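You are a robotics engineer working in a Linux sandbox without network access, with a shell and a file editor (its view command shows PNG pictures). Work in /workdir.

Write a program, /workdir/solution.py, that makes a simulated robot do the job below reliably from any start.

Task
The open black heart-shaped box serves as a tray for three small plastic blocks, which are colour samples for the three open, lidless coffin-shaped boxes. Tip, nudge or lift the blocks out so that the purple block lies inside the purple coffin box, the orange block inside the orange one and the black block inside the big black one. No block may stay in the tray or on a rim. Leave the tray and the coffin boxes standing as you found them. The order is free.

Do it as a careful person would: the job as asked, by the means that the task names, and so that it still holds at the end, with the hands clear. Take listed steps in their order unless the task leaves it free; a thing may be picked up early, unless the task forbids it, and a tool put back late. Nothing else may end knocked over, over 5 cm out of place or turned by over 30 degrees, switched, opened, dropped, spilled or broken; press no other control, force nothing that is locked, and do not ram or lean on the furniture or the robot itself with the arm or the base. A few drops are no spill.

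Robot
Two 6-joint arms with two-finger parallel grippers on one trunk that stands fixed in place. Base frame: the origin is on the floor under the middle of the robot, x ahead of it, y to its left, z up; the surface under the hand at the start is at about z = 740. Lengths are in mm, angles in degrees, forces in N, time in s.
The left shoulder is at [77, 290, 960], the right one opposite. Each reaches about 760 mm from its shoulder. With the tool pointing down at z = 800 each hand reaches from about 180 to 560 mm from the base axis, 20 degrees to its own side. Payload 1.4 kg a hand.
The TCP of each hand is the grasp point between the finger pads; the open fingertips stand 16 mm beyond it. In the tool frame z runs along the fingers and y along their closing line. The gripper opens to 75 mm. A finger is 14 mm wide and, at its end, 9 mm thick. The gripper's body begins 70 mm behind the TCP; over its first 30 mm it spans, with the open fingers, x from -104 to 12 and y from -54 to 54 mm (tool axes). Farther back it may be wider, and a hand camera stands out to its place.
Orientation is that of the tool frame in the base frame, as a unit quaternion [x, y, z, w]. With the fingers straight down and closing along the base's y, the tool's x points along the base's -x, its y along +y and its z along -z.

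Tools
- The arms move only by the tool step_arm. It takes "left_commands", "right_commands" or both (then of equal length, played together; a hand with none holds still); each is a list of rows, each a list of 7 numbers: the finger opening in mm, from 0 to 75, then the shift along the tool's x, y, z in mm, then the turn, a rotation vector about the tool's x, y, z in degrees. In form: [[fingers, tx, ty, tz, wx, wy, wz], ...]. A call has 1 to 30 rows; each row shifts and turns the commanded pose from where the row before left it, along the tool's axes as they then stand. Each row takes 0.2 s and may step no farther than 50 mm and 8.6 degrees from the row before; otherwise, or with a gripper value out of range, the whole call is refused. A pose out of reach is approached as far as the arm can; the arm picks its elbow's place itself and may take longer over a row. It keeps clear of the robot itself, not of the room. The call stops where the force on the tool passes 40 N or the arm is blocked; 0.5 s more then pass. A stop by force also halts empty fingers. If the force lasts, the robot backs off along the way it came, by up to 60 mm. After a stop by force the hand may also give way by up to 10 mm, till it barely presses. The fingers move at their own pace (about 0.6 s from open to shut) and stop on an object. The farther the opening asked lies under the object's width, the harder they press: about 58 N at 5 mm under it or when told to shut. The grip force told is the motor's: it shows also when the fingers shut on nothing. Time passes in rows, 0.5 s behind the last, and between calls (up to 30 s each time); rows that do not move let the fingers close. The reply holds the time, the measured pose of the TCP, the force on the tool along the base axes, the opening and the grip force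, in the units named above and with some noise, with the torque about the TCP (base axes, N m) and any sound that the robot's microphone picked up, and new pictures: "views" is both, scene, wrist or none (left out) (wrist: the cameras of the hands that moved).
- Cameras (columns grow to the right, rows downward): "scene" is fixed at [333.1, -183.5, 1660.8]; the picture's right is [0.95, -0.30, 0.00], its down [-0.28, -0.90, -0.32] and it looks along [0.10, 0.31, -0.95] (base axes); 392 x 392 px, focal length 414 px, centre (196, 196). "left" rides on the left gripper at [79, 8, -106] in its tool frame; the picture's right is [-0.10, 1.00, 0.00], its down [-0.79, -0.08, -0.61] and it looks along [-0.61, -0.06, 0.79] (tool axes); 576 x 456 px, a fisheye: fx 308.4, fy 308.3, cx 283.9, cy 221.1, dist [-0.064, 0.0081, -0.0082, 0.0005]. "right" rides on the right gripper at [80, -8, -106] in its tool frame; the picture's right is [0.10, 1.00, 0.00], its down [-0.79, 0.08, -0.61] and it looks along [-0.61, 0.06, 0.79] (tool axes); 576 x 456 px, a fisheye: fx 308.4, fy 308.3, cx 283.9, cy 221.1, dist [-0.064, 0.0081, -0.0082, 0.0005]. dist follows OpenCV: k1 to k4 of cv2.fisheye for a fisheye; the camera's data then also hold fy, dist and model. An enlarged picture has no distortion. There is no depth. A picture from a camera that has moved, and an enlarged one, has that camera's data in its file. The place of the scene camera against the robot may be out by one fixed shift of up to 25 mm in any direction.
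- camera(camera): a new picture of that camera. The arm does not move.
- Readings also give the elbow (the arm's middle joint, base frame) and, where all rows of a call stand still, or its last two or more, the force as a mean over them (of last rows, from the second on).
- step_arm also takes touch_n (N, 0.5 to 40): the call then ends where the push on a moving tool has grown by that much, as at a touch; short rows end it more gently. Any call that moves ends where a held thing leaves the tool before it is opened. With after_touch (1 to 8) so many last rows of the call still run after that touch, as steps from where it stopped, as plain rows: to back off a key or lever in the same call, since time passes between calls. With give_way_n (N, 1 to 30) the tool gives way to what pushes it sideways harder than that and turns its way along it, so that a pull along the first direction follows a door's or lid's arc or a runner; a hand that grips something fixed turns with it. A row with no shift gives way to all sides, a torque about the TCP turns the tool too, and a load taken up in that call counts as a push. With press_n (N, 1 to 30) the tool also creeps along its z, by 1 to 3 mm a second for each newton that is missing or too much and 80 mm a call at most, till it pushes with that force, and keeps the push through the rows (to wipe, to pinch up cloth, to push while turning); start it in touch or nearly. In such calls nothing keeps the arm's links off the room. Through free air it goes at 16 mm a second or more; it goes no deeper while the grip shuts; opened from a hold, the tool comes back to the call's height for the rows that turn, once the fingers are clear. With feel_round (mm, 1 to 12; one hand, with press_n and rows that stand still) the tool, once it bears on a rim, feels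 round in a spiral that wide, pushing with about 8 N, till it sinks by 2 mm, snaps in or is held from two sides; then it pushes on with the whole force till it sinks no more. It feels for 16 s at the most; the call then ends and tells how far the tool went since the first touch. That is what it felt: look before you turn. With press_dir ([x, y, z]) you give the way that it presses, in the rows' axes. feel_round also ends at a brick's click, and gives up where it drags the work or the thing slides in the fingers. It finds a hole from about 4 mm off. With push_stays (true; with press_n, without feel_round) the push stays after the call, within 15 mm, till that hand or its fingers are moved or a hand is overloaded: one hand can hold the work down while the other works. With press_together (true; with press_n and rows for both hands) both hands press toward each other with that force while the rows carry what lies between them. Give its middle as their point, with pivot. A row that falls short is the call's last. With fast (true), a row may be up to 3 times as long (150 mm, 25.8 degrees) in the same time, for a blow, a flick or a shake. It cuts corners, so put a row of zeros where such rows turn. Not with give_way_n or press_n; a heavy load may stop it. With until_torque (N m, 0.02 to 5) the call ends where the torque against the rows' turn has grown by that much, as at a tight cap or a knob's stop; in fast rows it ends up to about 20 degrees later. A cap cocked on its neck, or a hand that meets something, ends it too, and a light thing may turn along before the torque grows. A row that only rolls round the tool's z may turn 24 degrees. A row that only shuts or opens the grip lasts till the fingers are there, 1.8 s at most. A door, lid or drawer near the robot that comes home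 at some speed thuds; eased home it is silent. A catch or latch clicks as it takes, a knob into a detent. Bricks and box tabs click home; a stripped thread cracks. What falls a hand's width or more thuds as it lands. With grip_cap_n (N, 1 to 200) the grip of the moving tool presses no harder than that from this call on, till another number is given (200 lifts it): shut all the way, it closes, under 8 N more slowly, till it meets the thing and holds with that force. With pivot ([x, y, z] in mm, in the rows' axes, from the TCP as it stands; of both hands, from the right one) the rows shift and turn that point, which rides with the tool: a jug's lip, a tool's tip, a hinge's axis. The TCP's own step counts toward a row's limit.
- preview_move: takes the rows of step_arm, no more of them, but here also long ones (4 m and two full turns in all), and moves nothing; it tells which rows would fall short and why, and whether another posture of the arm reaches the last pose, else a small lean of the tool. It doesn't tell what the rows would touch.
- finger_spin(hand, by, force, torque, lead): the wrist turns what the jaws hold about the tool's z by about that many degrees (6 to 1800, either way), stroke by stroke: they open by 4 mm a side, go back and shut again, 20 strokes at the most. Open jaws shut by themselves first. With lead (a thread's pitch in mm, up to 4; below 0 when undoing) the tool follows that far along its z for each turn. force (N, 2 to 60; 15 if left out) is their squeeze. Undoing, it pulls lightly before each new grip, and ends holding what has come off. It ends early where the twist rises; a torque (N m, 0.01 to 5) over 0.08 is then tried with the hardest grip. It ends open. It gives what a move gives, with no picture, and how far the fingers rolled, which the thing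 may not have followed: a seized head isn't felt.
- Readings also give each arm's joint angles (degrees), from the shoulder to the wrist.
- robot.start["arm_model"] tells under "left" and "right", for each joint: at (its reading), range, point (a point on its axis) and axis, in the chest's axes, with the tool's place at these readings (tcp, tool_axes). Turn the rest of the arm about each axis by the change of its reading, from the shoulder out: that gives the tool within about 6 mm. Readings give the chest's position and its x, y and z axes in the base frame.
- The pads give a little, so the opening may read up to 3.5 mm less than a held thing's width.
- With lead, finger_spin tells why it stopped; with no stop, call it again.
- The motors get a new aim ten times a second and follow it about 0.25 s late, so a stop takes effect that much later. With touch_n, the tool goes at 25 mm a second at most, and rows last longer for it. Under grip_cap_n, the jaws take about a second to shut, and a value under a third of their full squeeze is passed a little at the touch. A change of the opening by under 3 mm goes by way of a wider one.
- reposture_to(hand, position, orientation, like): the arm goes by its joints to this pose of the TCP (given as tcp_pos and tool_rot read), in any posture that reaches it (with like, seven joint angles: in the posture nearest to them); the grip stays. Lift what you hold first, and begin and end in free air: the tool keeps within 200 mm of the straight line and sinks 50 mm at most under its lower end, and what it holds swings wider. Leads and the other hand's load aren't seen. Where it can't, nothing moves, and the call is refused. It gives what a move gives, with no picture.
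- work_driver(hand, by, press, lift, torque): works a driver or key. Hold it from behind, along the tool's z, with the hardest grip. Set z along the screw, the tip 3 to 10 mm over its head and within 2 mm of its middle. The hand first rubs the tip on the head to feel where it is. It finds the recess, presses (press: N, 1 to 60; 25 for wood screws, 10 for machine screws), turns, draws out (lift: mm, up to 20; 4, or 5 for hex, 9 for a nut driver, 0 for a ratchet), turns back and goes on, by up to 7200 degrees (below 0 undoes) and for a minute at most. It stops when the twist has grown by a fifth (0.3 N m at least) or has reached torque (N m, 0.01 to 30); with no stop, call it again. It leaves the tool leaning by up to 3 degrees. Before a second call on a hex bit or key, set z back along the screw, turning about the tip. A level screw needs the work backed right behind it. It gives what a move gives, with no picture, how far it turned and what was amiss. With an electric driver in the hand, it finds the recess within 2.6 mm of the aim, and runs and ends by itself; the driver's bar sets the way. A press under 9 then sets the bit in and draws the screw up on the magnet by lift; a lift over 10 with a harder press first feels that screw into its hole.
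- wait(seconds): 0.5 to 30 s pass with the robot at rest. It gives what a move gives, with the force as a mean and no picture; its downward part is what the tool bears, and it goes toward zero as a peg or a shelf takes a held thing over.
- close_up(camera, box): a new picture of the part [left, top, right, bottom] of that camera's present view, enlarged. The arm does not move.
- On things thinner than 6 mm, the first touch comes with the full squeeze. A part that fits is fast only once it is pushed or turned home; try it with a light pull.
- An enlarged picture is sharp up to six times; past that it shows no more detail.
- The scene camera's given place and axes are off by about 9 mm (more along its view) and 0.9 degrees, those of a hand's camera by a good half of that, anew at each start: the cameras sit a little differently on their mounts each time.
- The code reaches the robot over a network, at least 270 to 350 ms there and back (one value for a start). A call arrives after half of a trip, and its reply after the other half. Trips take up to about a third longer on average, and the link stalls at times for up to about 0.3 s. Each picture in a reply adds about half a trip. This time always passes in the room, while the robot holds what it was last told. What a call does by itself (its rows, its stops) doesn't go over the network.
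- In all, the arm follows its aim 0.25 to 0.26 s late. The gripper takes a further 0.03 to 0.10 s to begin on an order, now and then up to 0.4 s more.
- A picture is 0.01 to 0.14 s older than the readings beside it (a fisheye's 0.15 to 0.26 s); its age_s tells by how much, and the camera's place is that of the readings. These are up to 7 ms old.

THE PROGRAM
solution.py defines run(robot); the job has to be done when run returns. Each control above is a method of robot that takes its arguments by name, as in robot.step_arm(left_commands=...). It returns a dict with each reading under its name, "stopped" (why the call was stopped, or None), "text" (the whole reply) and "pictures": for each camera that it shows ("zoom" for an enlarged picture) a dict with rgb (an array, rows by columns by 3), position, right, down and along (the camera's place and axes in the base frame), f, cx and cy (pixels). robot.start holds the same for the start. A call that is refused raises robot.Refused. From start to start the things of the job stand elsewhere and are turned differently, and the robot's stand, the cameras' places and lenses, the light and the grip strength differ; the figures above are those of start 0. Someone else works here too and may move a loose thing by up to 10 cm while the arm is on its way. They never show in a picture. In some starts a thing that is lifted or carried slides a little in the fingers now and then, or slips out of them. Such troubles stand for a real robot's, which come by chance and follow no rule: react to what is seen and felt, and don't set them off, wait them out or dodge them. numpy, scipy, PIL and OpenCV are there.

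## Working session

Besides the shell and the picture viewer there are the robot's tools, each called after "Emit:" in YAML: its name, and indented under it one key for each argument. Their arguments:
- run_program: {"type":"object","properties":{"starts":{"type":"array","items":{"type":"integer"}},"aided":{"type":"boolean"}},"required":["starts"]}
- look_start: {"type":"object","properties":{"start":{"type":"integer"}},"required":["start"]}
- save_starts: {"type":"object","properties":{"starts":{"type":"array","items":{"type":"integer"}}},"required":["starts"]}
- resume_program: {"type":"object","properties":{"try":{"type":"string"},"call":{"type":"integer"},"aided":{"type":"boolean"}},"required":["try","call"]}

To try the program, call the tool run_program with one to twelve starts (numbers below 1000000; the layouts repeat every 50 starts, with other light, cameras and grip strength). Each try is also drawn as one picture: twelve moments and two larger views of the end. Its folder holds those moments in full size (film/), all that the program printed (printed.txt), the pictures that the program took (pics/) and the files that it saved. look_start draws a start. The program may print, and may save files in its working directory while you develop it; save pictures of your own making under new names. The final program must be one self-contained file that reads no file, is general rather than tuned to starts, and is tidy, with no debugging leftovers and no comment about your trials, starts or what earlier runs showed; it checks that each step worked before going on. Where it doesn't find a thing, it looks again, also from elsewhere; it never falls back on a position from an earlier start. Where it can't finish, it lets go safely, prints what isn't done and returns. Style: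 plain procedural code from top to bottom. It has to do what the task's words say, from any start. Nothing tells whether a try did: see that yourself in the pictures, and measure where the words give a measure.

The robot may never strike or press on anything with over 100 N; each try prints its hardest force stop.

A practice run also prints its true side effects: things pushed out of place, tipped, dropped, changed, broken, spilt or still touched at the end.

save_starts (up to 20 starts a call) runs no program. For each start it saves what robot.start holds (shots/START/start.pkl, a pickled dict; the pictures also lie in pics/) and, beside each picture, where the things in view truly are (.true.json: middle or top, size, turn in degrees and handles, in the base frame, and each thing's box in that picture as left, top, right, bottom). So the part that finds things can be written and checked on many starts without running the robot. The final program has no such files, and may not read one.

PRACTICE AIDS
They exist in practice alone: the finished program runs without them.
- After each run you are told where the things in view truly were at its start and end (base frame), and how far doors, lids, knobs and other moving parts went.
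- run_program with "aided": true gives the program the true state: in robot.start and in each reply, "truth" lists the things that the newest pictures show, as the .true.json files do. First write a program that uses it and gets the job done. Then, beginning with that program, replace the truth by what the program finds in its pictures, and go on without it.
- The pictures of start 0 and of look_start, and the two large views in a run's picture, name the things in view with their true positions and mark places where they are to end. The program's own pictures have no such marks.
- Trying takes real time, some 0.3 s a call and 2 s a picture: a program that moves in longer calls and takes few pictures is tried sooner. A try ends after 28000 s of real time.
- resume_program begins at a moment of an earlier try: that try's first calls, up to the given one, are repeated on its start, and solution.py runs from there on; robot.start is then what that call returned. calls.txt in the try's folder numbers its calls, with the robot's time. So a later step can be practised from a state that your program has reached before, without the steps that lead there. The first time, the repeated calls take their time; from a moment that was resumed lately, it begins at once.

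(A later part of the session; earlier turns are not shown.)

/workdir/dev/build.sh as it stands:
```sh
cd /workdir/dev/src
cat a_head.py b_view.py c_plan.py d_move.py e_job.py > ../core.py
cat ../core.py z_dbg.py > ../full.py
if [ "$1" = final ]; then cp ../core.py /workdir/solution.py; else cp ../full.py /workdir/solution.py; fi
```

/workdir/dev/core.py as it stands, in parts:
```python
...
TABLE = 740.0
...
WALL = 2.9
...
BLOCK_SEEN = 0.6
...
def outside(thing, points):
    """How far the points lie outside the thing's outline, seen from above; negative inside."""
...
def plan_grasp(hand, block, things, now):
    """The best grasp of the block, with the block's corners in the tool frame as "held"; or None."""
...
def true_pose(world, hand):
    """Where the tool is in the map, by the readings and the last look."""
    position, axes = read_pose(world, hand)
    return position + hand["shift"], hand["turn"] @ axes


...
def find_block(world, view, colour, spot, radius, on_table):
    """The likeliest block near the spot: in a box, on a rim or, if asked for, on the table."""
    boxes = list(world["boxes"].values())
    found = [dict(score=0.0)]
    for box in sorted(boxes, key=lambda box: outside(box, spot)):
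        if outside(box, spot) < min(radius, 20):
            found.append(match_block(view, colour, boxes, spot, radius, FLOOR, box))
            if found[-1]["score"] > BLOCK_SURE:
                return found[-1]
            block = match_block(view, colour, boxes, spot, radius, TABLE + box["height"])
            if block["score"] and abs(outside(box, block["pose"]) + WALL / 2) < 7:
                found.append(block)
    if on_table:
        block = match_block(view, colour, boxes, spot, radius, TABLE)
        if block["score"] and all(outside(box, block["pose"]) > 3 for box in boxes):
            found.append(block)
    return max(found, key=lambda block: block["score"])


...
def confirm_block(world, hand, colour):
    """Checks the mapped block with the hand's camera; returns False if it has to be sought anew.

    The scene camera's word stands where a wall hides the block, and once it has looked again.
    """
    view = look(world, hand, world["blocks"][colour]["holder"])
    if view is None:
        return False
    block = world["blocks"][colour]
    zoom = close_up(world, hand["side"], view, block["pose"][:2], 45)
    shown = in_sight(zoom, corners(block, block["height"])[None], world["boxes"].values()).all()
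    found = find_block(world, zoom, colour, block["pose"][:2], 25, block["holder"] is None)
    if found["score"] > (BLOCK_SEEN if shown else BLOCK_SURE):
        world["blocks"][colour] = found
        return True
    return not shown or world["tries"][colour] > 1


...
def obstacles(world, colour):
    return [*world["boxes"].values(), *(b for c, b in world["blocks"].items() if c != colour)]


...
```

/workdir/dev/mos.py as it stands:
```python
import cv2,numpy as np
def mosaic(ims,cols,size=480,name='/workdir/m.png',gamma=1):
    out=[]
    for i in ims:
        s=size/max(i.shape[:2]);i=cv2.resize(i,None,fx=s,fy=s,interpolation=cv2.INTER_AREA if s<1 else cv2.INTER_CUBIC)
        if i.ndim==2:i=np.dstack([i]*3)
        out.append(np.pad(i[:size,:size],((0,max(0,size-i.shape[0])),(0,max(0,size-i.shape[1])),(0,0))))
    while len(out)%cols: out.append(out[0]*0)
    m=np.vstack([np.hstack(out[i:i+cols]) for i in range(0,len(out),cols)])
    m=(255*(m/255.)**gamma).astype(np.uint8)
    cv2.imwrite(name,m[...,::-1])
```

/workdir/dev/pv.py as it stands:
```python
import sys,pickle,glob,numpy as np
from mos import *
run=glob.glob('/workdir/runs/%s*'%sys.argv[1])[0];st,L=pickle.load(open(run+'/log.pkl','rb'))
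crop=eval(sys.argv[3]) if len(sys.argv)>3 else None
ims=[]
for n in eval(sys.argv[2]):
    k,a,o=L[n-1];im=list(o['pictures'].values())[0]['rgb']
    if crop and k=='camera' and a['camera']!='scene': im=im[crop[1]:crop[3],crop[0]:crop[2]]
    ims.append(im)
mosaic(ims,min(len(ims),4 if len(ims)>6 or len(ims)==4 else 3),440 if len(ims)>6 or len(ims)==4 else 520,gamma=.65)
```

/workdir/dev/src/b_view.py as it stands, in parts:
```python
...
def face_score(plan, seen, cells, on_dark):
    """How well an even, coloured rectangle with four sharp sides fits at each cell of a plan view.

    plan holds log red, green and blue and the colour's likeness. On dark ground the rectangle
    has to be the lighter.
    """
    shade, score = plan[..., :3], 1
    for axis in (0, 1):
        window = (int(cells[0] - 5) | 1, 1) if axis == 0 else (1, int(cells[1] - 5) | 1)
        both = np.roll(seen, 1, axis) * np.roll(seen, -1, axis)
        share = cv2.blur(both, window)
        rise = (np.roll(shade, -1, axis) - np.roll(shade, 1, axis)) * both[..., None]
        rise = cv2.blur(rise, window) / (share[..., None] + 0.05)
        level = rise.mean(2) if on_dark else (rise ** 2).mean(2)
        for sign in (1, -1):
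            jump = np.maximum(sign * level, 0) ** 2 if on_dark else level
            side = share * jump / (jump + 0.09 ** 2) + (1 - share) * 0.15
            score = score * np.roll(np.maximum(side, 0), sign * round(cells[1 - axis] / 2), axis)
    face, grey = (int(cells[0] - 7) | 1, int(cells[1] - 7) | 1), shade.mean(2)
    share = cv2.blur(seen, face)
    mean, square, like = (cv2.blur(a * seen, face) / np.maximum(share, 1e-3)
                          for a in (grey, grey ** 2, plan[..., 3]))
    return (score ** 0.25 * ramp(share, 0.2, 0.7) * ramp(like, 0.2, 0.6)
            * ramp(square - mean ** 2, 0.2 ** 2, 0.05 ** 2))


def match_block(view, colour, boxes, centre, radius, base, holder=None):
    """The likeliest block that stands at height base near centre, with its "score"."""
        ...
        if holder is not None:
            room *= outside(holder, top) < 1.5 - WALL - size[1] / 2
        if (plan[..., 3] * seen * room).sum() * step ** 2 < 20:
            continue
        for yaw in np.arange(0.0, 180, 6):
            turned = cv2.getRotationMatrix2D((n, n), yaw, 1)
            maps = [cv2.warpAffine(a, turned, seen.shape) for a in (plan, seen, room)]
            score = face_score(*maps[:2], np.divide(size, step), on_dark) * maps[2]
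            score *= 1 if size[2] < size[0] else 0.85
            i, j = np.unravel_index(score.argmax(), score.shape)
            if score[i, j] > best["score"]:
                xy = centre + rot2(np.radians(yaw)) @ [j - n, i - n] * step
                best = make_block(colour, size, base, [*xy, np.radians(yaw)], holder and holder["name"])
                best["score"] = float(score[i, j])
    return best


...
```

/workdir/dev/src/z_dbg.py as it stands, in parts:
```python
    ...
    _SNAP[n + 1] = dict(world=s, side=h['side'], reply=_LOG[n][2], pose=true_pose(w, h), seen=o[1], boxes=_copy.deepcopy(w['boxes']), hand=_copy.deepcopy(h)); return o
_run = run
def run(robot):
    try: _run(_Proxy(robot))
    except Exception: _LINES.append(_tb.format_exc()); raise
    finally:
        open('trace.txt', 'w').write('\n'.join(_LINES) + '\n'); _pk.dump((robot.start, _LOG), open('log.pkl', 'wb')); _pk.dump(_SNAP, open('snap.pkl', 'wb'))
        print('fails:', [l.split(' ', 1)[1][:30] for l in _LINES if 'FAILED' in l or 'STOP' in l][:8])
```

```bash
cd /workdir; cut -c1-210 runs/013_start27/trace.txt | grep -v 'seek_box scene'
```

```text
8|3 find_block purple near [562.6  27.2] 0.99 tray h10 z743 (582 46 0) 3.3s
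8|3 find_block orange near [562.6  27.2] 0.98 tray h10 z743 (582 6 0) 3.3s
8|3 find_block black near [562.6  27.2] 0.97 tray h10 z743 (552 25 0) 3.3s
8|3 survey [] 19.0s
9|31 move  [562.6  27.2 900. ] n1 err[0.8 0.4 1.1] 0.1deg F[-8.  5. -2.] 0.0s
10|33 set_fingers 75 -> 75.0 0.0s
12|33 calibrate True [2.9 0.1 1.8] [ 0.2 -0.1 -0.3] f0.92 0.2s
13|33 align l d[-7.8  3.7 -5.2] by[-7.8  3.7 -5.2] r[ 1.5  2.2 -1.2] at[555.6  31.2 895.9] | t0.90 p0.83 b0.82 o0.88 0.6s
13|33 plan_grasp [573.7  41.8 763.3] [-0 25 3] w23 room 3.6 3.5 tip 1.3 held [-1.4 17.7] cost 0.5 9.5s
13|33 plan_release [577.1 145.  791.8] [2 16 0] cost -3.1 fall 25 2.5s
14|51 move  [562.6  40.4 820.9] n1 err[ 0.  -0.4  1.2] 0.1deg F[-1.  1.  2.] 0.0s
15|51 align l d[-8.3  4.4 -5.3] by[-0.5  0.6 -0.1] r[ 1.4  2.6 -1.4] at[562.1  40.7 822. ] | t0.85 p0.94 b0.25 o0.90 0.6s
16|51 find_block purple near [583.5  43.7] 0.99 tray h10 z743 (583 44 0) 1.0s
16|51 plan_grasp [575.   41.  763.4] [-1 27 5] w26 room 4.1 4.0 tip 1.0 held [ 0.2 17.5] cost 0.3 8.4s
17|64 set_fingers 26 -> 26.0 0.0s
20|71 move  [563.1  39.1 821.2] n3 err[-0.6  0.4  1. ] 0.3deg F[-5.  3.  0.] 0.1s
25|82 move  [571.9  40.5 778.4] n5 err[0.5 0.6 2.2] 0.1deg F[ 4. -3. -0.] 0.1s
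26|82 align l d[-8.5  4.1 -6.5] by[-0.2 -0.3 -1.2] r[ 1.5  2.8 -1.6] at[572.2  40.8 779.5] | t0.84 p0.87 b0.07 o0.80 0.5s
27|86 move  [575.   41.7 763.4] n1 err[-1.1  1.  -0. ] 0.2deg F[-4.  1.  1.] 0.0s
28|86 align l d[-8.3  3.9 -5.4] by[ 0.2 -0.2  1.1] r[ 1.3  2.6 -1.7] at[574.2  42.5 764.5] | t0.89 p0.87 b0.06 o0.68 0.5s
28|86 lower OK ['tray'] 1.2s
29|90 set_fingers 0 -> 12.1 0.0s
30|93 move  [564.7  39.1 821.1] n1 err[ 1.1  1.1 -1.5] 0.0deg F[ 7. -4. -1.] 0.0s
30|93 pick OK purple 11.3s
30|93 plan_release [581.  145.6 790.2] [2 21 5] cost -3.8 fall 24 2.3s
32|100 move  [576.  144.2 821.2] n2 err[-0.5  0.3 -2.3] 0.1deg F[ 0. -1.  2.] 0.0s
33|100 align l d[-10.1   0.9  -3. ] by[-1.8 -3.   2.3] r[ 0.1  2.9 -1.8] at[573.7 141.5 821.3] | p0.98 t0.74 o0.00 b0.91 0.5s
33|100 plan_release [582.5 146.5 790.7] [6 19 2] cost -4.0 fall 24 2.5s
34|107 move  [578.2 145.6 820.4] n1 err[0.1 1.2 0.1] 0.5deg F[-4.  2.  0.] 0.0s
38|117 move  [582.5 146.5 790.7] n4 err[-1.3 -0.6  0.2] 0.3deg F[-7.  2.  1.] 0.1s
39|117 align l d[-9.4  3.  -3. ] by[0.7 2.1 0. ] r[-0.2  2.8 -2.1] at[581.9 148.  790.9] | p1.02 t0.74 o0.00 b0.97 0.5s
39|117 lower OK ['purple'] 0.6s
40|120 set_fingers 21 -> 21.3 0.0s
41|122 move  [577.7 147.  820.3] n1 err[-1.   1.6 -3.4] 0.5deg F[ 0.  0. -2.] 0.0s
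41|122 put OK ['purple'] 6.0s
41|122 transfer OK ['purple'] 30.2s
41|122 plan_grasp [574.9   6.8 762.9] [-2 29 -3] w20 room 2.4 2.4 tip 1.0 held [ 0.  17.1] cost 1.4 8.7s
41|122 plan_release [ 533.4 -150.5  788.2] [-40 44 -2] cost -2.1 fall 25 2.4s
42|137 move  [562.4   8.7 820.9] n1 err[ 0.8 -1.1  1.2] 0.4deg F[-7.  5.  1.] 0.0s
43|137 align l d[-5.6  5.6 -6.9] by[ 3.8  2.6 -3.9] r[ 1.8  2.5 -1.4] at[567.   10.3 818.2] | t0.83 b0.62 p0.85 o0.90 0.6s
44|137 find_block orange near [584.5   4. ] 0.00  0.8s
44|137 pick FAILED orange 1.5s
44|137 transfer FAILED ['orange'] 12.6s
52|144 find_block purple near [570.9 147. ] 0.97 None h10 z770 (590 128 72) 6.0s
52|144 find_block orange near [563.1  27.5] 0.80 tray h13 z743 (553 2 168) 3.4s
52|144 find_block black near [563.1  27.5] 0.99 tray h10 z743 (553 25 0) 3.3s
52|144 survey [] 21.4s
52|144 plan_grasp [553.8  28.9 762.4] [1 20 -2] w22 room 1.0 0.9 tip 1.0 held [ 5.8 13.3] cost 2.0 9.1s
52|144 plan_release [687.9  49.6 797.7] [-14 48 -3] cost -1.6 fall 31 2.3s
53|186 move  [545.   29.6 820.4] n1 err[0.5 0.4 0.9] 0.2deg F[-7.  5. -0.] 0.0s
54|186 align l d[-7.3  4.5 -4.4] by[-1.7 -1.   2.4] r[ 1.4  2.5 -1.3] at[543.8  28.9 823.7] | t0.87 p0.89 b0.03 o0.89 0.6s
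55|186 find_block black near [553.6  23. ] 0.92 tray h10 z743 (553 24 0) 1.0s
55|186 plan_grasp [554.5  27.  762.6] [-3 20 -2] w22 room 1.2 1.1 tip 1.1 held [ 6.2 13.4] cost 1.9 8.5s
56|200 set_fingers 22 -> 21.5 0.0s
60|208 move  [545.5  28.3 820.5] n4 err[ 0.5 -0.8  1.4] 0.1deg F[-5.  2. -1.] 0.1s
61|212 move  [552.1  27.3 777.6] n1 err[ 0.5 -0.3  0.7] 0.1deg F[-7.  4. -1.] 0.0s
62|212 align l d[-8.1  3.2 -4.6] by[-0.7 -1.3 -0.1] r[ 1.3  2.5 -1.5] at[551.9  25.7 778.1] | t0.83 p0.85 b0.00 o0.90 0.5s
63|215 move  [552.6  27.6 777.6] n1 err[0.1 0.4 0.9] 0.1deg F[-3. -0.  1.] 0.0s
64|217 move  [554.9  27.2 762.6] n1 err[ 0.1  0.6 -0.5] 0.2deg F[-7.  4.  1.] 0.0s
65|217 align l d[-8.1  3.6 -4.6] by[-0.   0.3 -0.1] r[ 1.2  2.5 -1.5] at[555.   28.2 762. ] | t0.81 p0.85 b0.00 o0.85 0.5s
65|217 lower OK ['tray'] 1.2s
66|221 set_fingers 0 -> 12.2 0.0s
67|224 move  [547.9  28.3 820.5] n1 err[-0.2  1.4 -3.7] 0.4deg F[ 1.  1. -3.] 0.0s
67|224 pick OK black 11.4s
67|224 plan_release [688.4  50.7 799.2] [-19 48 1] cost -1.6 fall 32 2.3s
68|231 move  [682.1  52.8 819.1] n1 err[ 1.3 -1.2  3. ] 0.4deg F[-3.  1.  1.] 0.0s
69|231 align l d[-8.9  2.2 -9.7] by[-0.8 -1.4 -5.1] r[ 1.6  2.3 -2.4] at[682.5  50.2 817. ] | b0.91 t0.54 o0.00 p0.00 b0.92 t0.37 o0.00 p0.00 0.9s
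69|231 plan_release [687.8  46.3 801.3] [-20 49 1] cost -2.2 fall 34 2.3s
72|241 move  [682.1  48.2 819. ] n3 err[ 0.3 -0.1  2.4] 0.1deg F[ 3. -1. -2.] 0.0s
74|246 move  [687.8  46.3 801.3] n2 err[-0.1 -0.4 -0.4] 0.2deg F[-2.  1.  2.] 0.0s
75|246 align l d[-8.6  4.2 -9.9] by[ 0.3  2.  -0.2] r[ 1.7  2.4 -2.5] at[688.   47.9 800.7] | b0.91 t0.58 o0.00 p0.11 b0.91 t0.58 o0.00 p0.11 b0.84 t0.19 o0.02 p0.05 1.3s
75|246 lower OK ['black'] 1.4s
76|250 set_fingers 21 -> 20.8 0.0s
78|254 move  [681.1  50.4 819.1] n2 err[1.4 0.1 1.3] 0.4deg F[-2.  1. -2.] 0.0s
78|254 put OK ['black'] 7.0s
78|254 transfer OK ['black'] 29.7s
78|254 plan_grasp [585.5 127.6 792. ] [-19 19 5] w45 room 8.8 5.4 tip 1.0 held [ 1.3 16.8] cost 0.3 9.2s
78|254 plan_release [583.7 149.5 776.8] [-83 22 2] cost -3.3 fall 12 2.2s
79|270 move  [581.2 127.7 821.2] n1 err[-1.   0.  -2.7] 0.6deg F[ 0. -0. -1.] 0.0s
80|270 align l d[-10.4   0.8  -3.6] by[-1.8 -3.4  6.3] r[ 0.3  2.7 -1.8] at[578.4 124.4 824.8] | p0.97 t0.83 o0.79 b0.93 0.5s
81|270 find_block purple near [590.  128.1] 0.95 purple h10 z743 (589 143 78) 0.9s
81|270 plan_grasp [586.9 151.4 762.9] [-91 23 3] w21 room 1.2 0.5 tip 1.0 held [-2.5 17.3] cost 3.8 8.6s
82|288 move  [585.6 161.5 820.9] n1 err[-1.   0.1 -1.2] 0.3deg F[-9.  1. -1.] 0.1s
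83|288 align l d[-10.8  -1.4  -2.2] by[-0.4 -2.1  1.4] r[-0.6  1.9 -1.2] at[584.3 159.4 821.1] | p0.94 t0.29 o0.89 b0.91 0.5s
84|288 find_block purple near [587.9 142.5] 0.58 purple h26 z743 (588 153 168) 1.8s
84|288 plan_grasp [586.5 151.5 763.5] [-86 22 3] w22 room 1.8 1.0 tip 1.5 held [-2.6 17.8] cost 3.4 8.9s
85|302 set_fingers 22 -> 21.5 0.0s
87|307 move  [584.3 161.2 820.9] n2 err[-0.   0.2  0.5] 0.3deg F[-7.  2.  0.] 0.0s
88|310 move  [585.9 154.1 778.5] n1 err[0.3 1.1 0.5] 0.1deg F[ 1. -0.  2.] 0.0s
89|310 align l d[-11.2   0.   -1.9] by[-0.4  1.4  0.2] r[-0.3  1.9 -0.1] at[585.8 156.5 779.2] | p0.92 t0.00 o0.00 b0.88 0.5s
94|322 move FAIL [584.2 152.3 778.5] n5 err[-4.3  1.4 -6. ] 1.3deg F[ 7. -1. -1.] 0.1s
96|326 move FAIL [584.8 149.8 763.5] n2 err[1.  0.1 5.6] 0.5deg F[ 6. -2.  6.] 0.0s
97|326 align l d[-11.4   0.   -1.1] by[-0.2  0.   0.8] r[-0.1  1.8  0.2] at[585.6 149.8 769.9] | p0.92 t0.00 o0.00 b0.92 0.4s
97|326 lower FAILED ['purple'] 1.1s
97|326 pick FAILED purple 22.5s
97|326 transfer FAILED ['purple'] 33.8s
99|332 move  [583.4 158.4 821. ] n2 err[-1.7  0.6  1. ] 0.1deg F[-1.  0. -2.] 0.0s
106|337 find_block purple near [563.2  26.9] 0.00  0.6s
106|337 find_block purple near [570.8 147.4] 0.94 None h10 z770 (593 127 66) 6.2s
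106|337 find_block orange near [563.2  26.9] 0.66 tray h10 z743 (553 1 174) 6.3s
106|337 find_block orange near [570.8 147.4] 0.00  3.4s
106|337 find_block orange near [ 550.6 -166.5] 0.48 orange h26 z743 (527 -151 102) 6.0s
106|337 find_block orange near [696.1  24. ] 0.00  0.5s
107|337 find_block orange near [503.   26.3] 0.00  0.3s
107|337 find_block black near [696.1  24. ] 0.96 black h10 z743 (718 48 78) 3.3s
107|337 survey ['black'] 34.5s
107|337 plan_grasp [556.2   5.7 763.8] [-7 23 -6] w20 room 0.0 -0.4 tip 1.2 held [ 8.3 14. ] cost 5.0 9.2s
107|337 plan_release [ 537.3 -154.   789. ] [-39 44 -2] cost -2.4 fall 21 2.4s
108|392 move  [546.7   9.8 821.6] n1 err[0.8 1.6 1.1] 0.3deg F[-8.  4.  0.] 0.1s
109|392 align l d[-7.   5.3 -5.2] by[ 4.4  5.3 -4.2] r[ 1.4  2.4 -1.1] at[551.9  16.6 818.6] | t0.89 p0.91 b0.71 o0.95 0.6s
110|392 find_block orange near [553.8  -0.5] 0.97 tray h10 z743 (553 -1 0) 1.1s
110|392 plan_grasp [556.8   4.4 763.8] [1 21 -8] w20 room 0.4 0.3 tip 1.0 held [ 9.  14.1] cost 4.6 8.7s
111|406 set_fingers 20 -> 19.9 0.0s
112|409 move  [547.6   7.7 821.8] n1 err[-0.8 -0.6 -2.3] 0.5deg F[ 1. -0.  0.] 0.0s
117|421 move  [554.4   5.3 778.8] n5 err[ 0.1 -0.3 -3.9] 0.4deg F[ 3. -2.  0.] 0.1s
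118|421 align l d[-8.6  4.  -5.8] by[-1.6 -1.4 -0.5] r[ 1.4  2.3 -1.2] at[552.9   3.7 774.4] | t0.91 b0.00 p0.84 o0.93 0.5s
119|424 move  [554.5   5.2 778.8] n1 err[-0.5 -1.1  1.2] 0.1deg F[ 4. -3. -1.] 0.0s
121|429 move FAIL [556.9   4.4 763.8] n2 err[ 2.9 -2.1  4.3] 0.6deg F[-8.  5.  2.] 0.0s
122|429 align l d[-8.5  3.9 -5.1] by[ 0.1 -0.1  0.6] r[ 1.4  2.2 -1.3] at[559.9   2.2 768.8] | t0.88 b0.00 p0.86 o0.92 0.5s
124|434 move  [559.6   2.9 763.8] n2 err[ 0.2 -0.2 -0.9] 0.3deg F[-0.  0.  4.] 0.0s
125|434 align l d[-8.9  4.5 -5. ] by[-0.5  0.7  0.1] r[ 1.3  2.3 -1.3] at[559.3   3.3 763.1] | t0.89 b0.00 p0.84 o0.89 0.5s
125|434 lower OK ['tray'] 1.7s
126|438 set_fingers 0 -> 12.3 0.0s
127|441 move  [550.4   7.6 821.8] n1 err[-0.9  1.8 -1.7] 0.5deg F[ 8. -4.  0.] 0.0s
127|441 pick OK orange 12.3s
127|441 plan_release [ 539.6 -155.8  789.4] [-42 44 -1] cost -2.9 fall 20 2.3s
128|448 move  [ 532.6 -149.3  819.5] n1 err[ 0.9 -2.   2.4] 0.4deg F[ 2. -2.  1.] 0.0s
129|448 align l d[-9.5  8.8 -7.2] by[-0.6  4.3 -2.2] r[ 1.9  2.  -1.6] at[ 533.  -147.   819.7] | o0.38 t0.45 p0.00 b0.86 o0.80 t0.14 p0.00 b0.53 o0.40 t0.11 p0.00 b0.54 o0.49 t0.22 p0.00 b0.49 1.6s
130|448 seek_box left orange (541 -166 49) lift -7 | o0.84 o0.30 o0.11 o0.14 o0.23 o0.21 7.1s
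131|448 align l d[ -1.5   9.9 -14.6] by[ 8.   1.1 -7.4] r[ 3.   1.3 -2.5] at[ 541.  -145.9  812.3] | o0.80 t0.46 p0.00 b0.80 0.5s
131|448 plan_release [ 537.  -152.1  789.4] [-45 44 1] cost -4.1 fall 20 2.2s
133|465 move  [ 530.1 -145.7  819.7] n2 err[-0.1  0.1 -1.9] 0.2deg F[ 4. -4. -2.] 0.0s
136|473 move  [ 537.  -152.1  789.4] n3 err[-1.1  0.1  0.1] 0.3deg F[-1.  1. -2.] 0.0s
137|473 align l d[ -3.2   9.5 -15.1] by[-1.7 -0.4 -0.5] r[ 3.3  1.4 -2.5] at[ 534.3 -152.5  789. ] | o0.76 t0.38 p0.00 b0.70 0.4s
137|473 lower OK ['orange'] 0.5s
138|476 set_fingers 21 -> 21.2 0.0s
140|480 move  [ 527.5 -146.1  819.8] n2 err[-1.   0.6 -2.8] 0.4deg F[ 4. -2. -1.] 0.0s
140|480 put OK ['orange'] 14.3s
140|480 transfer OK ['orange'] 38.2s
140|480 plan_grasp [590.7 130.9 792. ] [-25 18 4] w46 room 6.8 4.9 tip 1.6 held [ 1.4 16.5] cost 0.4 8.6s
140|480 plan_release [583.8 150.1 777.9] [-81 21 2] cost -4.0 fall 13 2.3s
141|496 move  [586.6 131.9 820.9] n1 err[ 0.3 -1.4  0. ] 0.4deg F[-10.   4.  -0.] 0.0s
142|496 align l d[-8.6  2.6 -3.2] by[-5.4 -6.9 12. ] r[ 0.2  2.5 -2.6] at[581.5 123.6 832.8] | p0.57 t0.15 o0.25 b0.26 p0.94 t0.84 o0.73 b0.94 1.1s
143|496 find_block purple near [593.5 127.4] 0.94 purple h10 z743 (594 143 72) 1.0s
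143|496 plan_grasp [592.8 151.  763.1] [-93 32 4] w21 room 0.4 -0.0 tip 1.1 held [ 1.1 17.1] cost 5.4 8.2s
144|514 move  [591.6 164.7 821. ] n1 err[0.7 0.6 0.4] 0.3deg F[-10.   0.   0.] 0.0s
145|514 align l d[-7.8  0.2 -1.5] by[ 0.8 -2.4  1.7] r[-0.8  1.7 -2. ] at[593.1 162.9 823.1] | p0.93 t0.55 o0.67 b0.90 0.6s
146|514 find_block purple near [593.7 142.9] 0.58 purple h26 z743 (594 159 84) 1.8s
146|514 plan_grasp [591.7 153.3 763.1] [-89 24 4] w20 room -0.1 -0.1 tip 1.0 held [-3.4 18.1] cost 4.8 8.3s
147|528 set_fingers 20 -> 21.3 0.0s
148|531 move  [589.6 163.8 821.1] n1 err[ 0.2 -0.1  0.3] 0.3deg F[-9.  2. -0.] 0.0s
153|543 move FAIL [591.1 156.  778.1] n5 err[-3.5  0.7 -5. ] 0.8deg F[-8.  1.  1.] 0.1s
154|543 align l d[-9.5  0.2 -2. ] by[-1.8 -0.  -0.6] r[-0.4  1.9 -0.7] at[585.9 156.7 772.5] | p0.91 t0.00 o0.00 b0.90 0.4s
155|546 move  [588.5 154.8 778.1] n1 err[-0.5  0.4  1.5] 0.3deg F[-4.  1. -1.] 0.0s
160|557 move  [589.  152.  763.1] n5 err[ 1.5 -1.   1.9] 0.6deg F[-0.  2.  2.] 0.1s
161|557 align l d[-9.1  0.6 -1.4] by[0.4 0.4 0.6] r[-0.2  1.7 -0.5] at[591.  151.4 765.6] | p0.91 t0.00 o0.00 b0.91 0.5s
166|568 move  [588.9 150.8 763.1] n5 err[ 1.4 -0.9  2.6] 0.4deg F[3. 0. 3.] 0.1s
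167|568 align l d[-10.    0.6  -1.6] by[-0.8  0.  -0.2] r[-0.1  1.7 -0.2] at[589.4 149.9 765.5] | p0.91 t0.00 o0.00 b0.91 0.4s
167|568 lower OK ['purple'] 1.6s
168|572 set_fingers 0 -> 12.3 0.0s
170|576 move  [587.1 159.8 821.1] n2 err[-0.3 -0.  -2. ] 0.4deg F[ 7. -1.  0.] 0.0s
170|576 pick OK purple 22.6s
170|576 plan_release [583.7 150.2 778. ] [-84 11 8] cost -2.0 fall 10 2.5s
171|582 move  [580.7 153.7 821.3] n1 err[ 0.4  0.4 -0.2] 0.3deg F[-1.  1.  0.] 0.0s
172|582 align l d[-9.8  1.4 -3.1] by[ 0.2  0.8 -1.5] r[ 0.1  2.2 -1. ] at[581.3 154.9 819.6] | p0.96 t0.08 o0.00 b0.89 0.5s
172|582 plan_release [586.5 150.3 778. ] [-87 11 8] cost -2.5 fall 9 2.3s
176|594 move  [583.6 153.7 821.3] n4 err[ 0.8 -0.2  1.5] 0.2deg F[ 3. -1. -0.] 0.1s
177|598 move  [586.5 150.3 778. ] n1 err[-0.6 -0.2  0.1] 0.2deg F[0. 0. 2.] 0.0s
178|598 align l d[-9.3  2.9 -2.7] by[0.5 1.5 0.4] r[-0.1  2.3 -1.1] at[586.4 151.6 778.5] | p0.94 t0.00 o0.00 b0.93 0.5s
178|598 lower OK ['purple'] 0.6s
179|601 set_fingers 21 -> 21.0 0.0s
180|603 move  [582.7 155.2 821.3] n1 err[-0.7  0.6 -3. ] 0.5deg F[ 2. -1. -2.] 0.0s
180|603 put OK ['purple'] 5.8s
180|603 transfer OK ['purple'] 39.4s
187|608 find_block purple near [570.9 144.7] 0.95 None h13 z770 (590 124 108) 6.8s
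187|608 find_block orange near [ 550.6 -166.5] 0.95 orange h10 z743 (544 -164 132) 3.0s
187|608 find_block black near [696.1  24. ] 0.96 black h10 z743 (718 47 78) 3.2s
187|608 survey ['black', 'orange'] 20.3s
187|608 plan_grasp [584.9 123.9 793.7] [16 24 5] w46 room 7.0 6.6 tip 2.8 held [ 2.7 16.7] cost -1.5 11.2s
187|608 plan_release [579.6 147.1 777.4] [-79 24 2] cost -3.5 fall 11 2.6s
188|651 move  [580.3 121.5 821.2] n1 err[0.8 0.3 1.4] 0.3deg F[-8.  4.  0.] 0.1s
189|651 align l d[-10.4   4.6  -3.7] by[-1.1  1.7 -0.9] r[ 0.4  3.  -1.6] at[580.  123.5 821.7] | p0.91 t0.74 o0.00 b0.82 0.6s
190|651 find_block purple near [589.7 123.7] 0.60 purple h10 z743 (587 140 96) 2.9s
190|651 plan_grasp [585.5 149.1 762.8] [-82 28 0] w21 room 3.3 1.5 tip 1.6 held [-0.8 17.3] cost 2.9 9.6s
192|674 move  [583.6 161.3 820.2] n2 err[ 0.7 -0.9  1.7] 0.5deg F[-9. -0. -0.] 0.1s
193|674 align l d[-9.3 -0.1 -1.7] by[ 1.1 -4.7  2. ] r[-0.6  1.8 -1.3] at[585.4 155.7 823.9] | p0.94 t0.73 o0.03 b0.88 0.5s
194|674 find_block purple near [587.7 140.7] 0.58 purple h26 z743 (587 153 66) 1.8s
194|674 plan_grasp [585.8 148.9 763.3] [-83 30 3] w20 room 2.9 1.7 tip 1.6 held [ 0.5 17.4] cost 2.3 9.5s
195|689 set_fingers 20 -> 19.2 0.0s
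198|696 move  [583.  161.7 820.7] n3 err[-0.2 -0.9  0.8] 0.3deg F[-4. -0.  1.] 0.1s
199|700 move  [585.  152.3 778.3] n1 err[-0.7  1.2 -0.4] 0.2deg F[-2.  2.  2.] 0.0s
200|700 align l d[-9.2  2.  -1.7] by[ 0.1  2.1 -0. ] r[-0.6  1.8 -0.8] at[584.4 155.5 777.8] | p0.89 t0.18 o0.00 b0.89 0.5s
201|703 move  [583.7 151.4 778.3] n1 err[ 0.2  0.2 -1.1] 0.1deg F[-5.  1.  1.] 0.0s
202|705 move  [584.4 148.  763.3] n1 err[-0.2 -0.1  1.3] 0.2deg F[-2.  1.  3.] 0.0s
203|705 align l d[-9.6  1.6 -1.4] by[-0.5 -0.4  0.3] r[-0.4  1.7 -0.5] at[583.8 147.5 764.9] | p0.86 t0.00 o0.00 b0.91 0.4s
208|717 move  [580.2 145.2 763.3] n5 err[ 2.3 -0.1  1.7] 0.6deg F[ 0. -0.  3.] 0.1s
209|717 align l d[-10.2   0.   -1.4] by[-0.6 -1.6  0. ] r[-0.2  1.5 -0.8] at[582.  143.5 765. ] | p0.88 t0.00 o0.04 b0.86 0.4s
209|717 lower OK ['purple'] 1.5s
210|720 set_fingers 0 -> 11.8 0.0s
214|730 move  [579.7 155.6 820.9] n4 err[-0.7 -0.3 -0.3] 0.1deg F[-7.  0. -1.] 0.1s
214|730 pick OK purple 26.7s
214|730 plan_release [584.  143.3 775.2] [-88 23 4] cost -2.4 fall 9 2.5s
215|735 move  [582.3 151.3 821. ] n1 err[ 0.1 -0.7  3.6] 0.3deg F[-4.  1.  1.] 0.0s
216|735 align l d[-9.3  2.9 -2. ] by[ 0.9  2.9 -0.6] r[-0.5  1.9 -1.2] at[583.4 153.5 823.9] | p0.93 t0.29 o0.32 b0.90 0.5s
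216|735 plan_release [582.3 143.3 775.8] [-86 20 5] cost -2.5 fall 9 2.5s
219|746 move  [580.2 150.2 821.1] n3 err[-1.3  0.2 -0.6] 0.3deg F[-4.  0.  0.] 0.1s
222|753 move  [582.3 143.3 775.8] n3 err[ 0.7 -0.7  1. ] 0.1deg F[-2.  1.  0.] 0.1s
223|753 align l d[-8.5  2.2 -2.3] by[ 0.8 -0.6 -0.4] r[-0.2  2.1 -1.5] at[583.8 142.  776.5] | p0.92 t0.00 o0.00 b0.94 0.5s
223|753 lower OK ['purple'] 0.6s
224|756 set_fingers 21 -> 21.0 0.0s
225|759 move  [582.2 148.7 821. ] n1 err[-1.3 -1.5 -2.9] 0.4deg F[-1. -1. -3.] 0.0s
225|759 put OK ['purple'] 6.2s
225|759 transfer OK ['purple'] 46.7s
232|764 find_block purple near [564.5 139.3] 0.97 None h10 z770 (588 121 114) 6.3s
232|764 find_block orange near [ 550.6 -166.5] 0.95 orange h10 z743 (544 -164 132) 3.3s
232|764 find_block black near [696.1  24. ] 0.96 black h10 z743 (718 48 78) 3.2s
232|764 survey ['black', 'orange'] 20.8s
232|764 plan_grasp [586.4 116.9 791.5] [-52 20 4] w33 room 6.1 4.0 tip 1.3 held [ 7.4 14.4] cost 1.0 10.1s
232|764 plan_release [581.8 139.2 788.5] [6 23 1] cost -3.9 fall 23 2.5s
233|806 move  [582.9 119.7 821. ] n1 err[0.9 0.8 1.3] 0.3deg F[-9.  4.  0.] 0.1s
234|806 align l d[-8.3  5.2 -2.9] by[ 0.2  2.9 -0.6] r[ 0.1  2.4 -1.4] at[584.  123.5 821.8] | p0.99 t0.84 b0.94 o0.91 0.6s
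235|806 find_block purple near [587.8 120.8] 0.87 purple h10 z743 (586 137 120) 1.1s
235|806 plan_grasp [583.6 141.8 762.1] [-76 26 0] w21 room 0.1 -0.7 tip 1.0 held [ 1.1 15.2] cost 4.3 10.4s
236|823 move  [580.8 153.  820.1] n1 err[ 0.2 -0.2  1.8] 0.2deg F[-8.  0.  0.] 0.0s
237|823 align l d[-8.1  0.4 -2.3] by[ 0.2 -4.8  0.6] r[-0.4  2.  -1.6] at[581.2 148.  822.5] | p0.93 t0.71 o0.00 b0.84 0.6s
238|823 find_block purple near [586.9 136.4] 0.50 purple h26 z743 (586 149 90) 2.0s
238|823 plan_grasp [583.4 142.5 762.1] [-75 25 -0] w20 room -0.5 -0.5 tip 1.0 held [-0.1 15.7] cost 3.9 10.9s
239|840 set_fingers 20 -> 19.3 0.0s
240|842 move  [580.6 153.4 820.1] n1 err[-0.1 -0.3  1.7] 0.3deg F[-8.  1.  0.] 0.0s
243|849 move  [582.6 145.3 777.1] n3 err[-1.3  0.2 -0.9] 0.5deg F[ 2.  0. -2.] 0.1s
244|849 align l d[-9.2  2.8 -2.5] by[-1.1  2.4 -0.3] r[-0.3  1.9 -1.1] at[580.3 148.  776. ] | p0.91 t0.51 o0.00 b0.68 0.5s
245|853 move  [581.6 145.1 777.1] n1 err[-0.1  0.1  1.2] 0.2deg F[-9.  2.  0.] 0.0s
247|857 move FAIL [582.4 142.3 762.1] n2 err[ 4.2 -1.2  4.1] 1.1deg F[ 8. -1.  1.] 0.0s
248|857 align l d[-8.6  3.3 -2.5] by[0.6 0.5 0. ] r[ 0.   1.8 -1.3] at[587.1 141.6 766.3] | p0.92 t0.44 o0.00 b0.64 0.5s
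253|869 move  [583.4 141.7 762.1] n5 err[ 3.2 -0.2  3.3] 0.8deg F[ 7. -1.  2.] 0.1s
254|869 align l d[-8.3  3.4 -2.3] by[0.3 0.  0.2] r[-0.1  1.7 -1.5] at[586.9 141.5 765.7] | p0.91 t0.40 o0.00 b0.65 0.5s
254|869 lower OK ['purple'] 1.7s
255|872 set_fingers 0 -> 11.8 0.0s
256|875 move  [583.3 151.7 820.2] n1 err[-1.  -0.6 -3.4] 0.5deg F[ 0.  0. -2.] 0.0s
256|875 pick OK purple 27.6s
256|875 plan_release [582.4 141.6 775.3] [-88 20 5] cost -2.3 fall 11 2.5s
257|880 move  [580.3 148.7 821.2] n1 err[-1.2  1.3  0.1] 0.6deg F[ 9. -2. -0.] 0.0s
258|880 align l d[-7.6  3.5 -3.4] by[ 0.7  0.1 -1.2] r[-0.4  2.1 -1.4] at[579.8 150.1 820.2] | p0.95 t0.11 o0.11 b0.91 0.5s
258|880 plan_release [583.9 141.9 775.5] [-84 20 3] cost -2.6 fall 11 2.7s
259|887 move  [582.1 148.8 820.7] n1 err[ 0.4 -0.7  1.3] 0.3deg F[-8.  2. -1.] 0.0s
260|890 move  [583.9 141.9 775.5] n1 err[-0.6  0.4 -0.1] 0.1deg F[-2.  1.  1.] 0.0s
261|890 align l d[-7.7  3.2 -2. ] by[-0.1 -0.2  1.4] r[-0.1  2.1 -1.5] at[583.2 142.1 776.9] | p0.92 t0.00 o0.00 b0.93 0.5s
261|890 lower OK ['purple'] 0.5s
262|893 set_fingers 21 -> 20.7 0.0s
263|896 move  [580.4 148.9 820.7] n1 err[-0.6 -1.   0.7] 0.3deg F[-3. -0. -1.] 0.0s
263|896 put OK ['purple'] 6.3s
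263|896 transfer OK ['purple'] 46.5s
271|901 find_block purple near [565.1 137. ] 0.77 purple h26 z743 (583 133 48) 6.5s
271|901 find_block purple near [564.6  23.1] 0.00  1.7s
271|901 find_block purple near [ 550.6 -166.5] 0.00  0.5s
271|901 find_block purple near [696.  24.] 0.00  0.6s
274|901 find_block purple near [536.8  66.3] 0.00  0.5s
274|901 find_block purple near [622.7 -57.4] 0.00  0.1s
274|901 find_block purple near [623.   16.8] 0.00  0.3s
274|901 find_block orange near [ 550.6 -166.5] 0.95 orange h10 z743 (544 -164 132) 3.1s
274|901 find_block black near [696.  24.] 0.96 black h10 z743 (718 47 78) 3.5s
274|901 survey ['black', 'orange', 'purple'] 25.9s
```

```bash
cd /workdir/dev; OMP_NUM_THREADS=1 python pv.py 013 "[44,49,50,81,184,229,269,194]"
```

```text
(no output)
```

View /workdir/m.png

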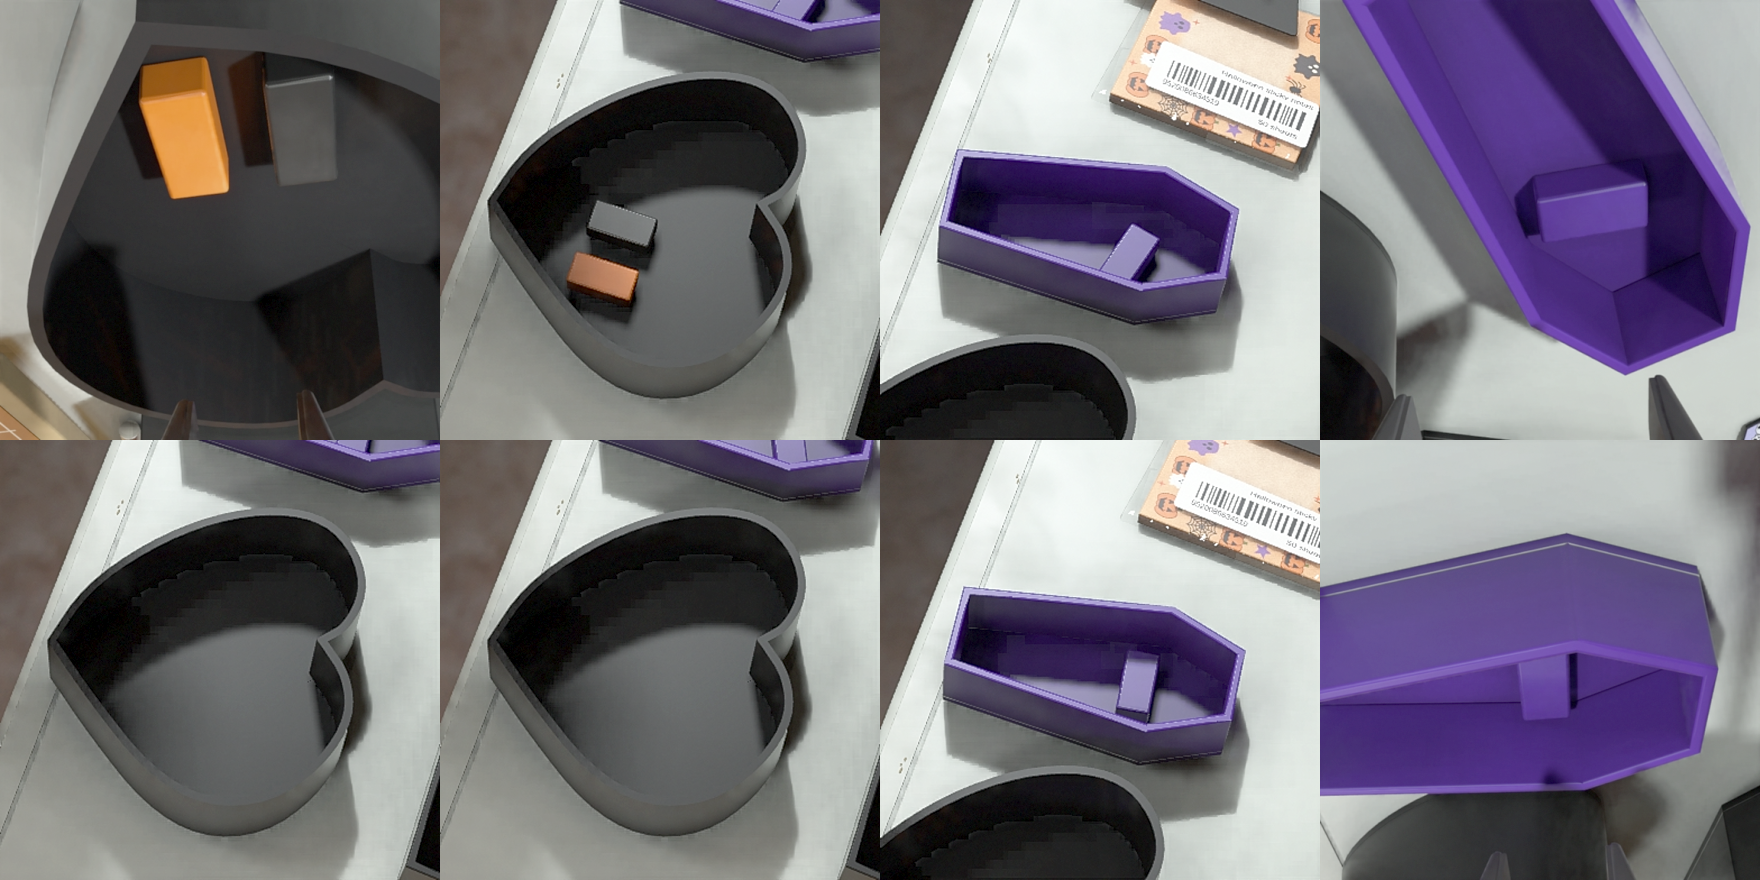

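```bash
cd /workdir/dev; python - <<'E'
def sub(f,a,b,n=1):
    s=open('src/'+f).read();assert s.count(a)>=1,(f,a);open('src/'+f,'w').write(s.replace(a,b))
sub('e_job.py','''            block = match_block(view, colour, boxes, spot, radius, TABLE + box["height"])
            if block["score"] and abs(outside(box, block["pose"]) + WALL / 2) < 7:
                found.append(block)
''','''            if found[-1]["score"] < BLOCK_SEEN:
                block = match_block(view, colour, boxes, spot, radius, TABLE + box["height"])
                if block["score"] and abs(outside(box, block["pose"]) + WALL / 2) < 4:
                    found.append(block)
''')
sub('b_view.py','(1 - share) * 0.15','(1 - share) * 0.25')
sub('b_view.py','else 0.85','else 0.75')
sub('e_job.py','''        block = world["blocks"][colour]
        grasp = plan_grasp(hand, block, obstacles(world, colour), true_pose(world, hand)[1])
        if grasp is None:''','''        block = world["blocks"][colour]
        grasp = plan_grasp(hand, block, obstacles(world, colour), true_pose(world, hand)[1])
        if grasp is None or block["holder"] == colour:''')
s=open('src/z_dbg.py').read()
s=s.replace("_run = run\n",'''_FB = []; _fb = find_block
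def find_block(w, v, c, s, r, t):
    o = _fb(w, v, c, s, r, t)
    _FB.append(dict(n=len(_LOG), view=dict(v, maps={}, rgb=v['rgb'].astype(np.uint8), free=v['free'].astype(np.uint8)), colour=c, spot=s, radius=r, on_table=t, boxes=_copy.deepcopy(w['boxes']), found=_copy.deepcopy(o))); return o
_run = run
''').replace("_pk.dump(_SNAP,","_pk.dump(_FB, open('fb.pkl', 'wb')); _pk.dump(_SNAP,")
open('src/z_dbg.py','w').write(s)
E
sh build.sh
```

```text
(no output)
```

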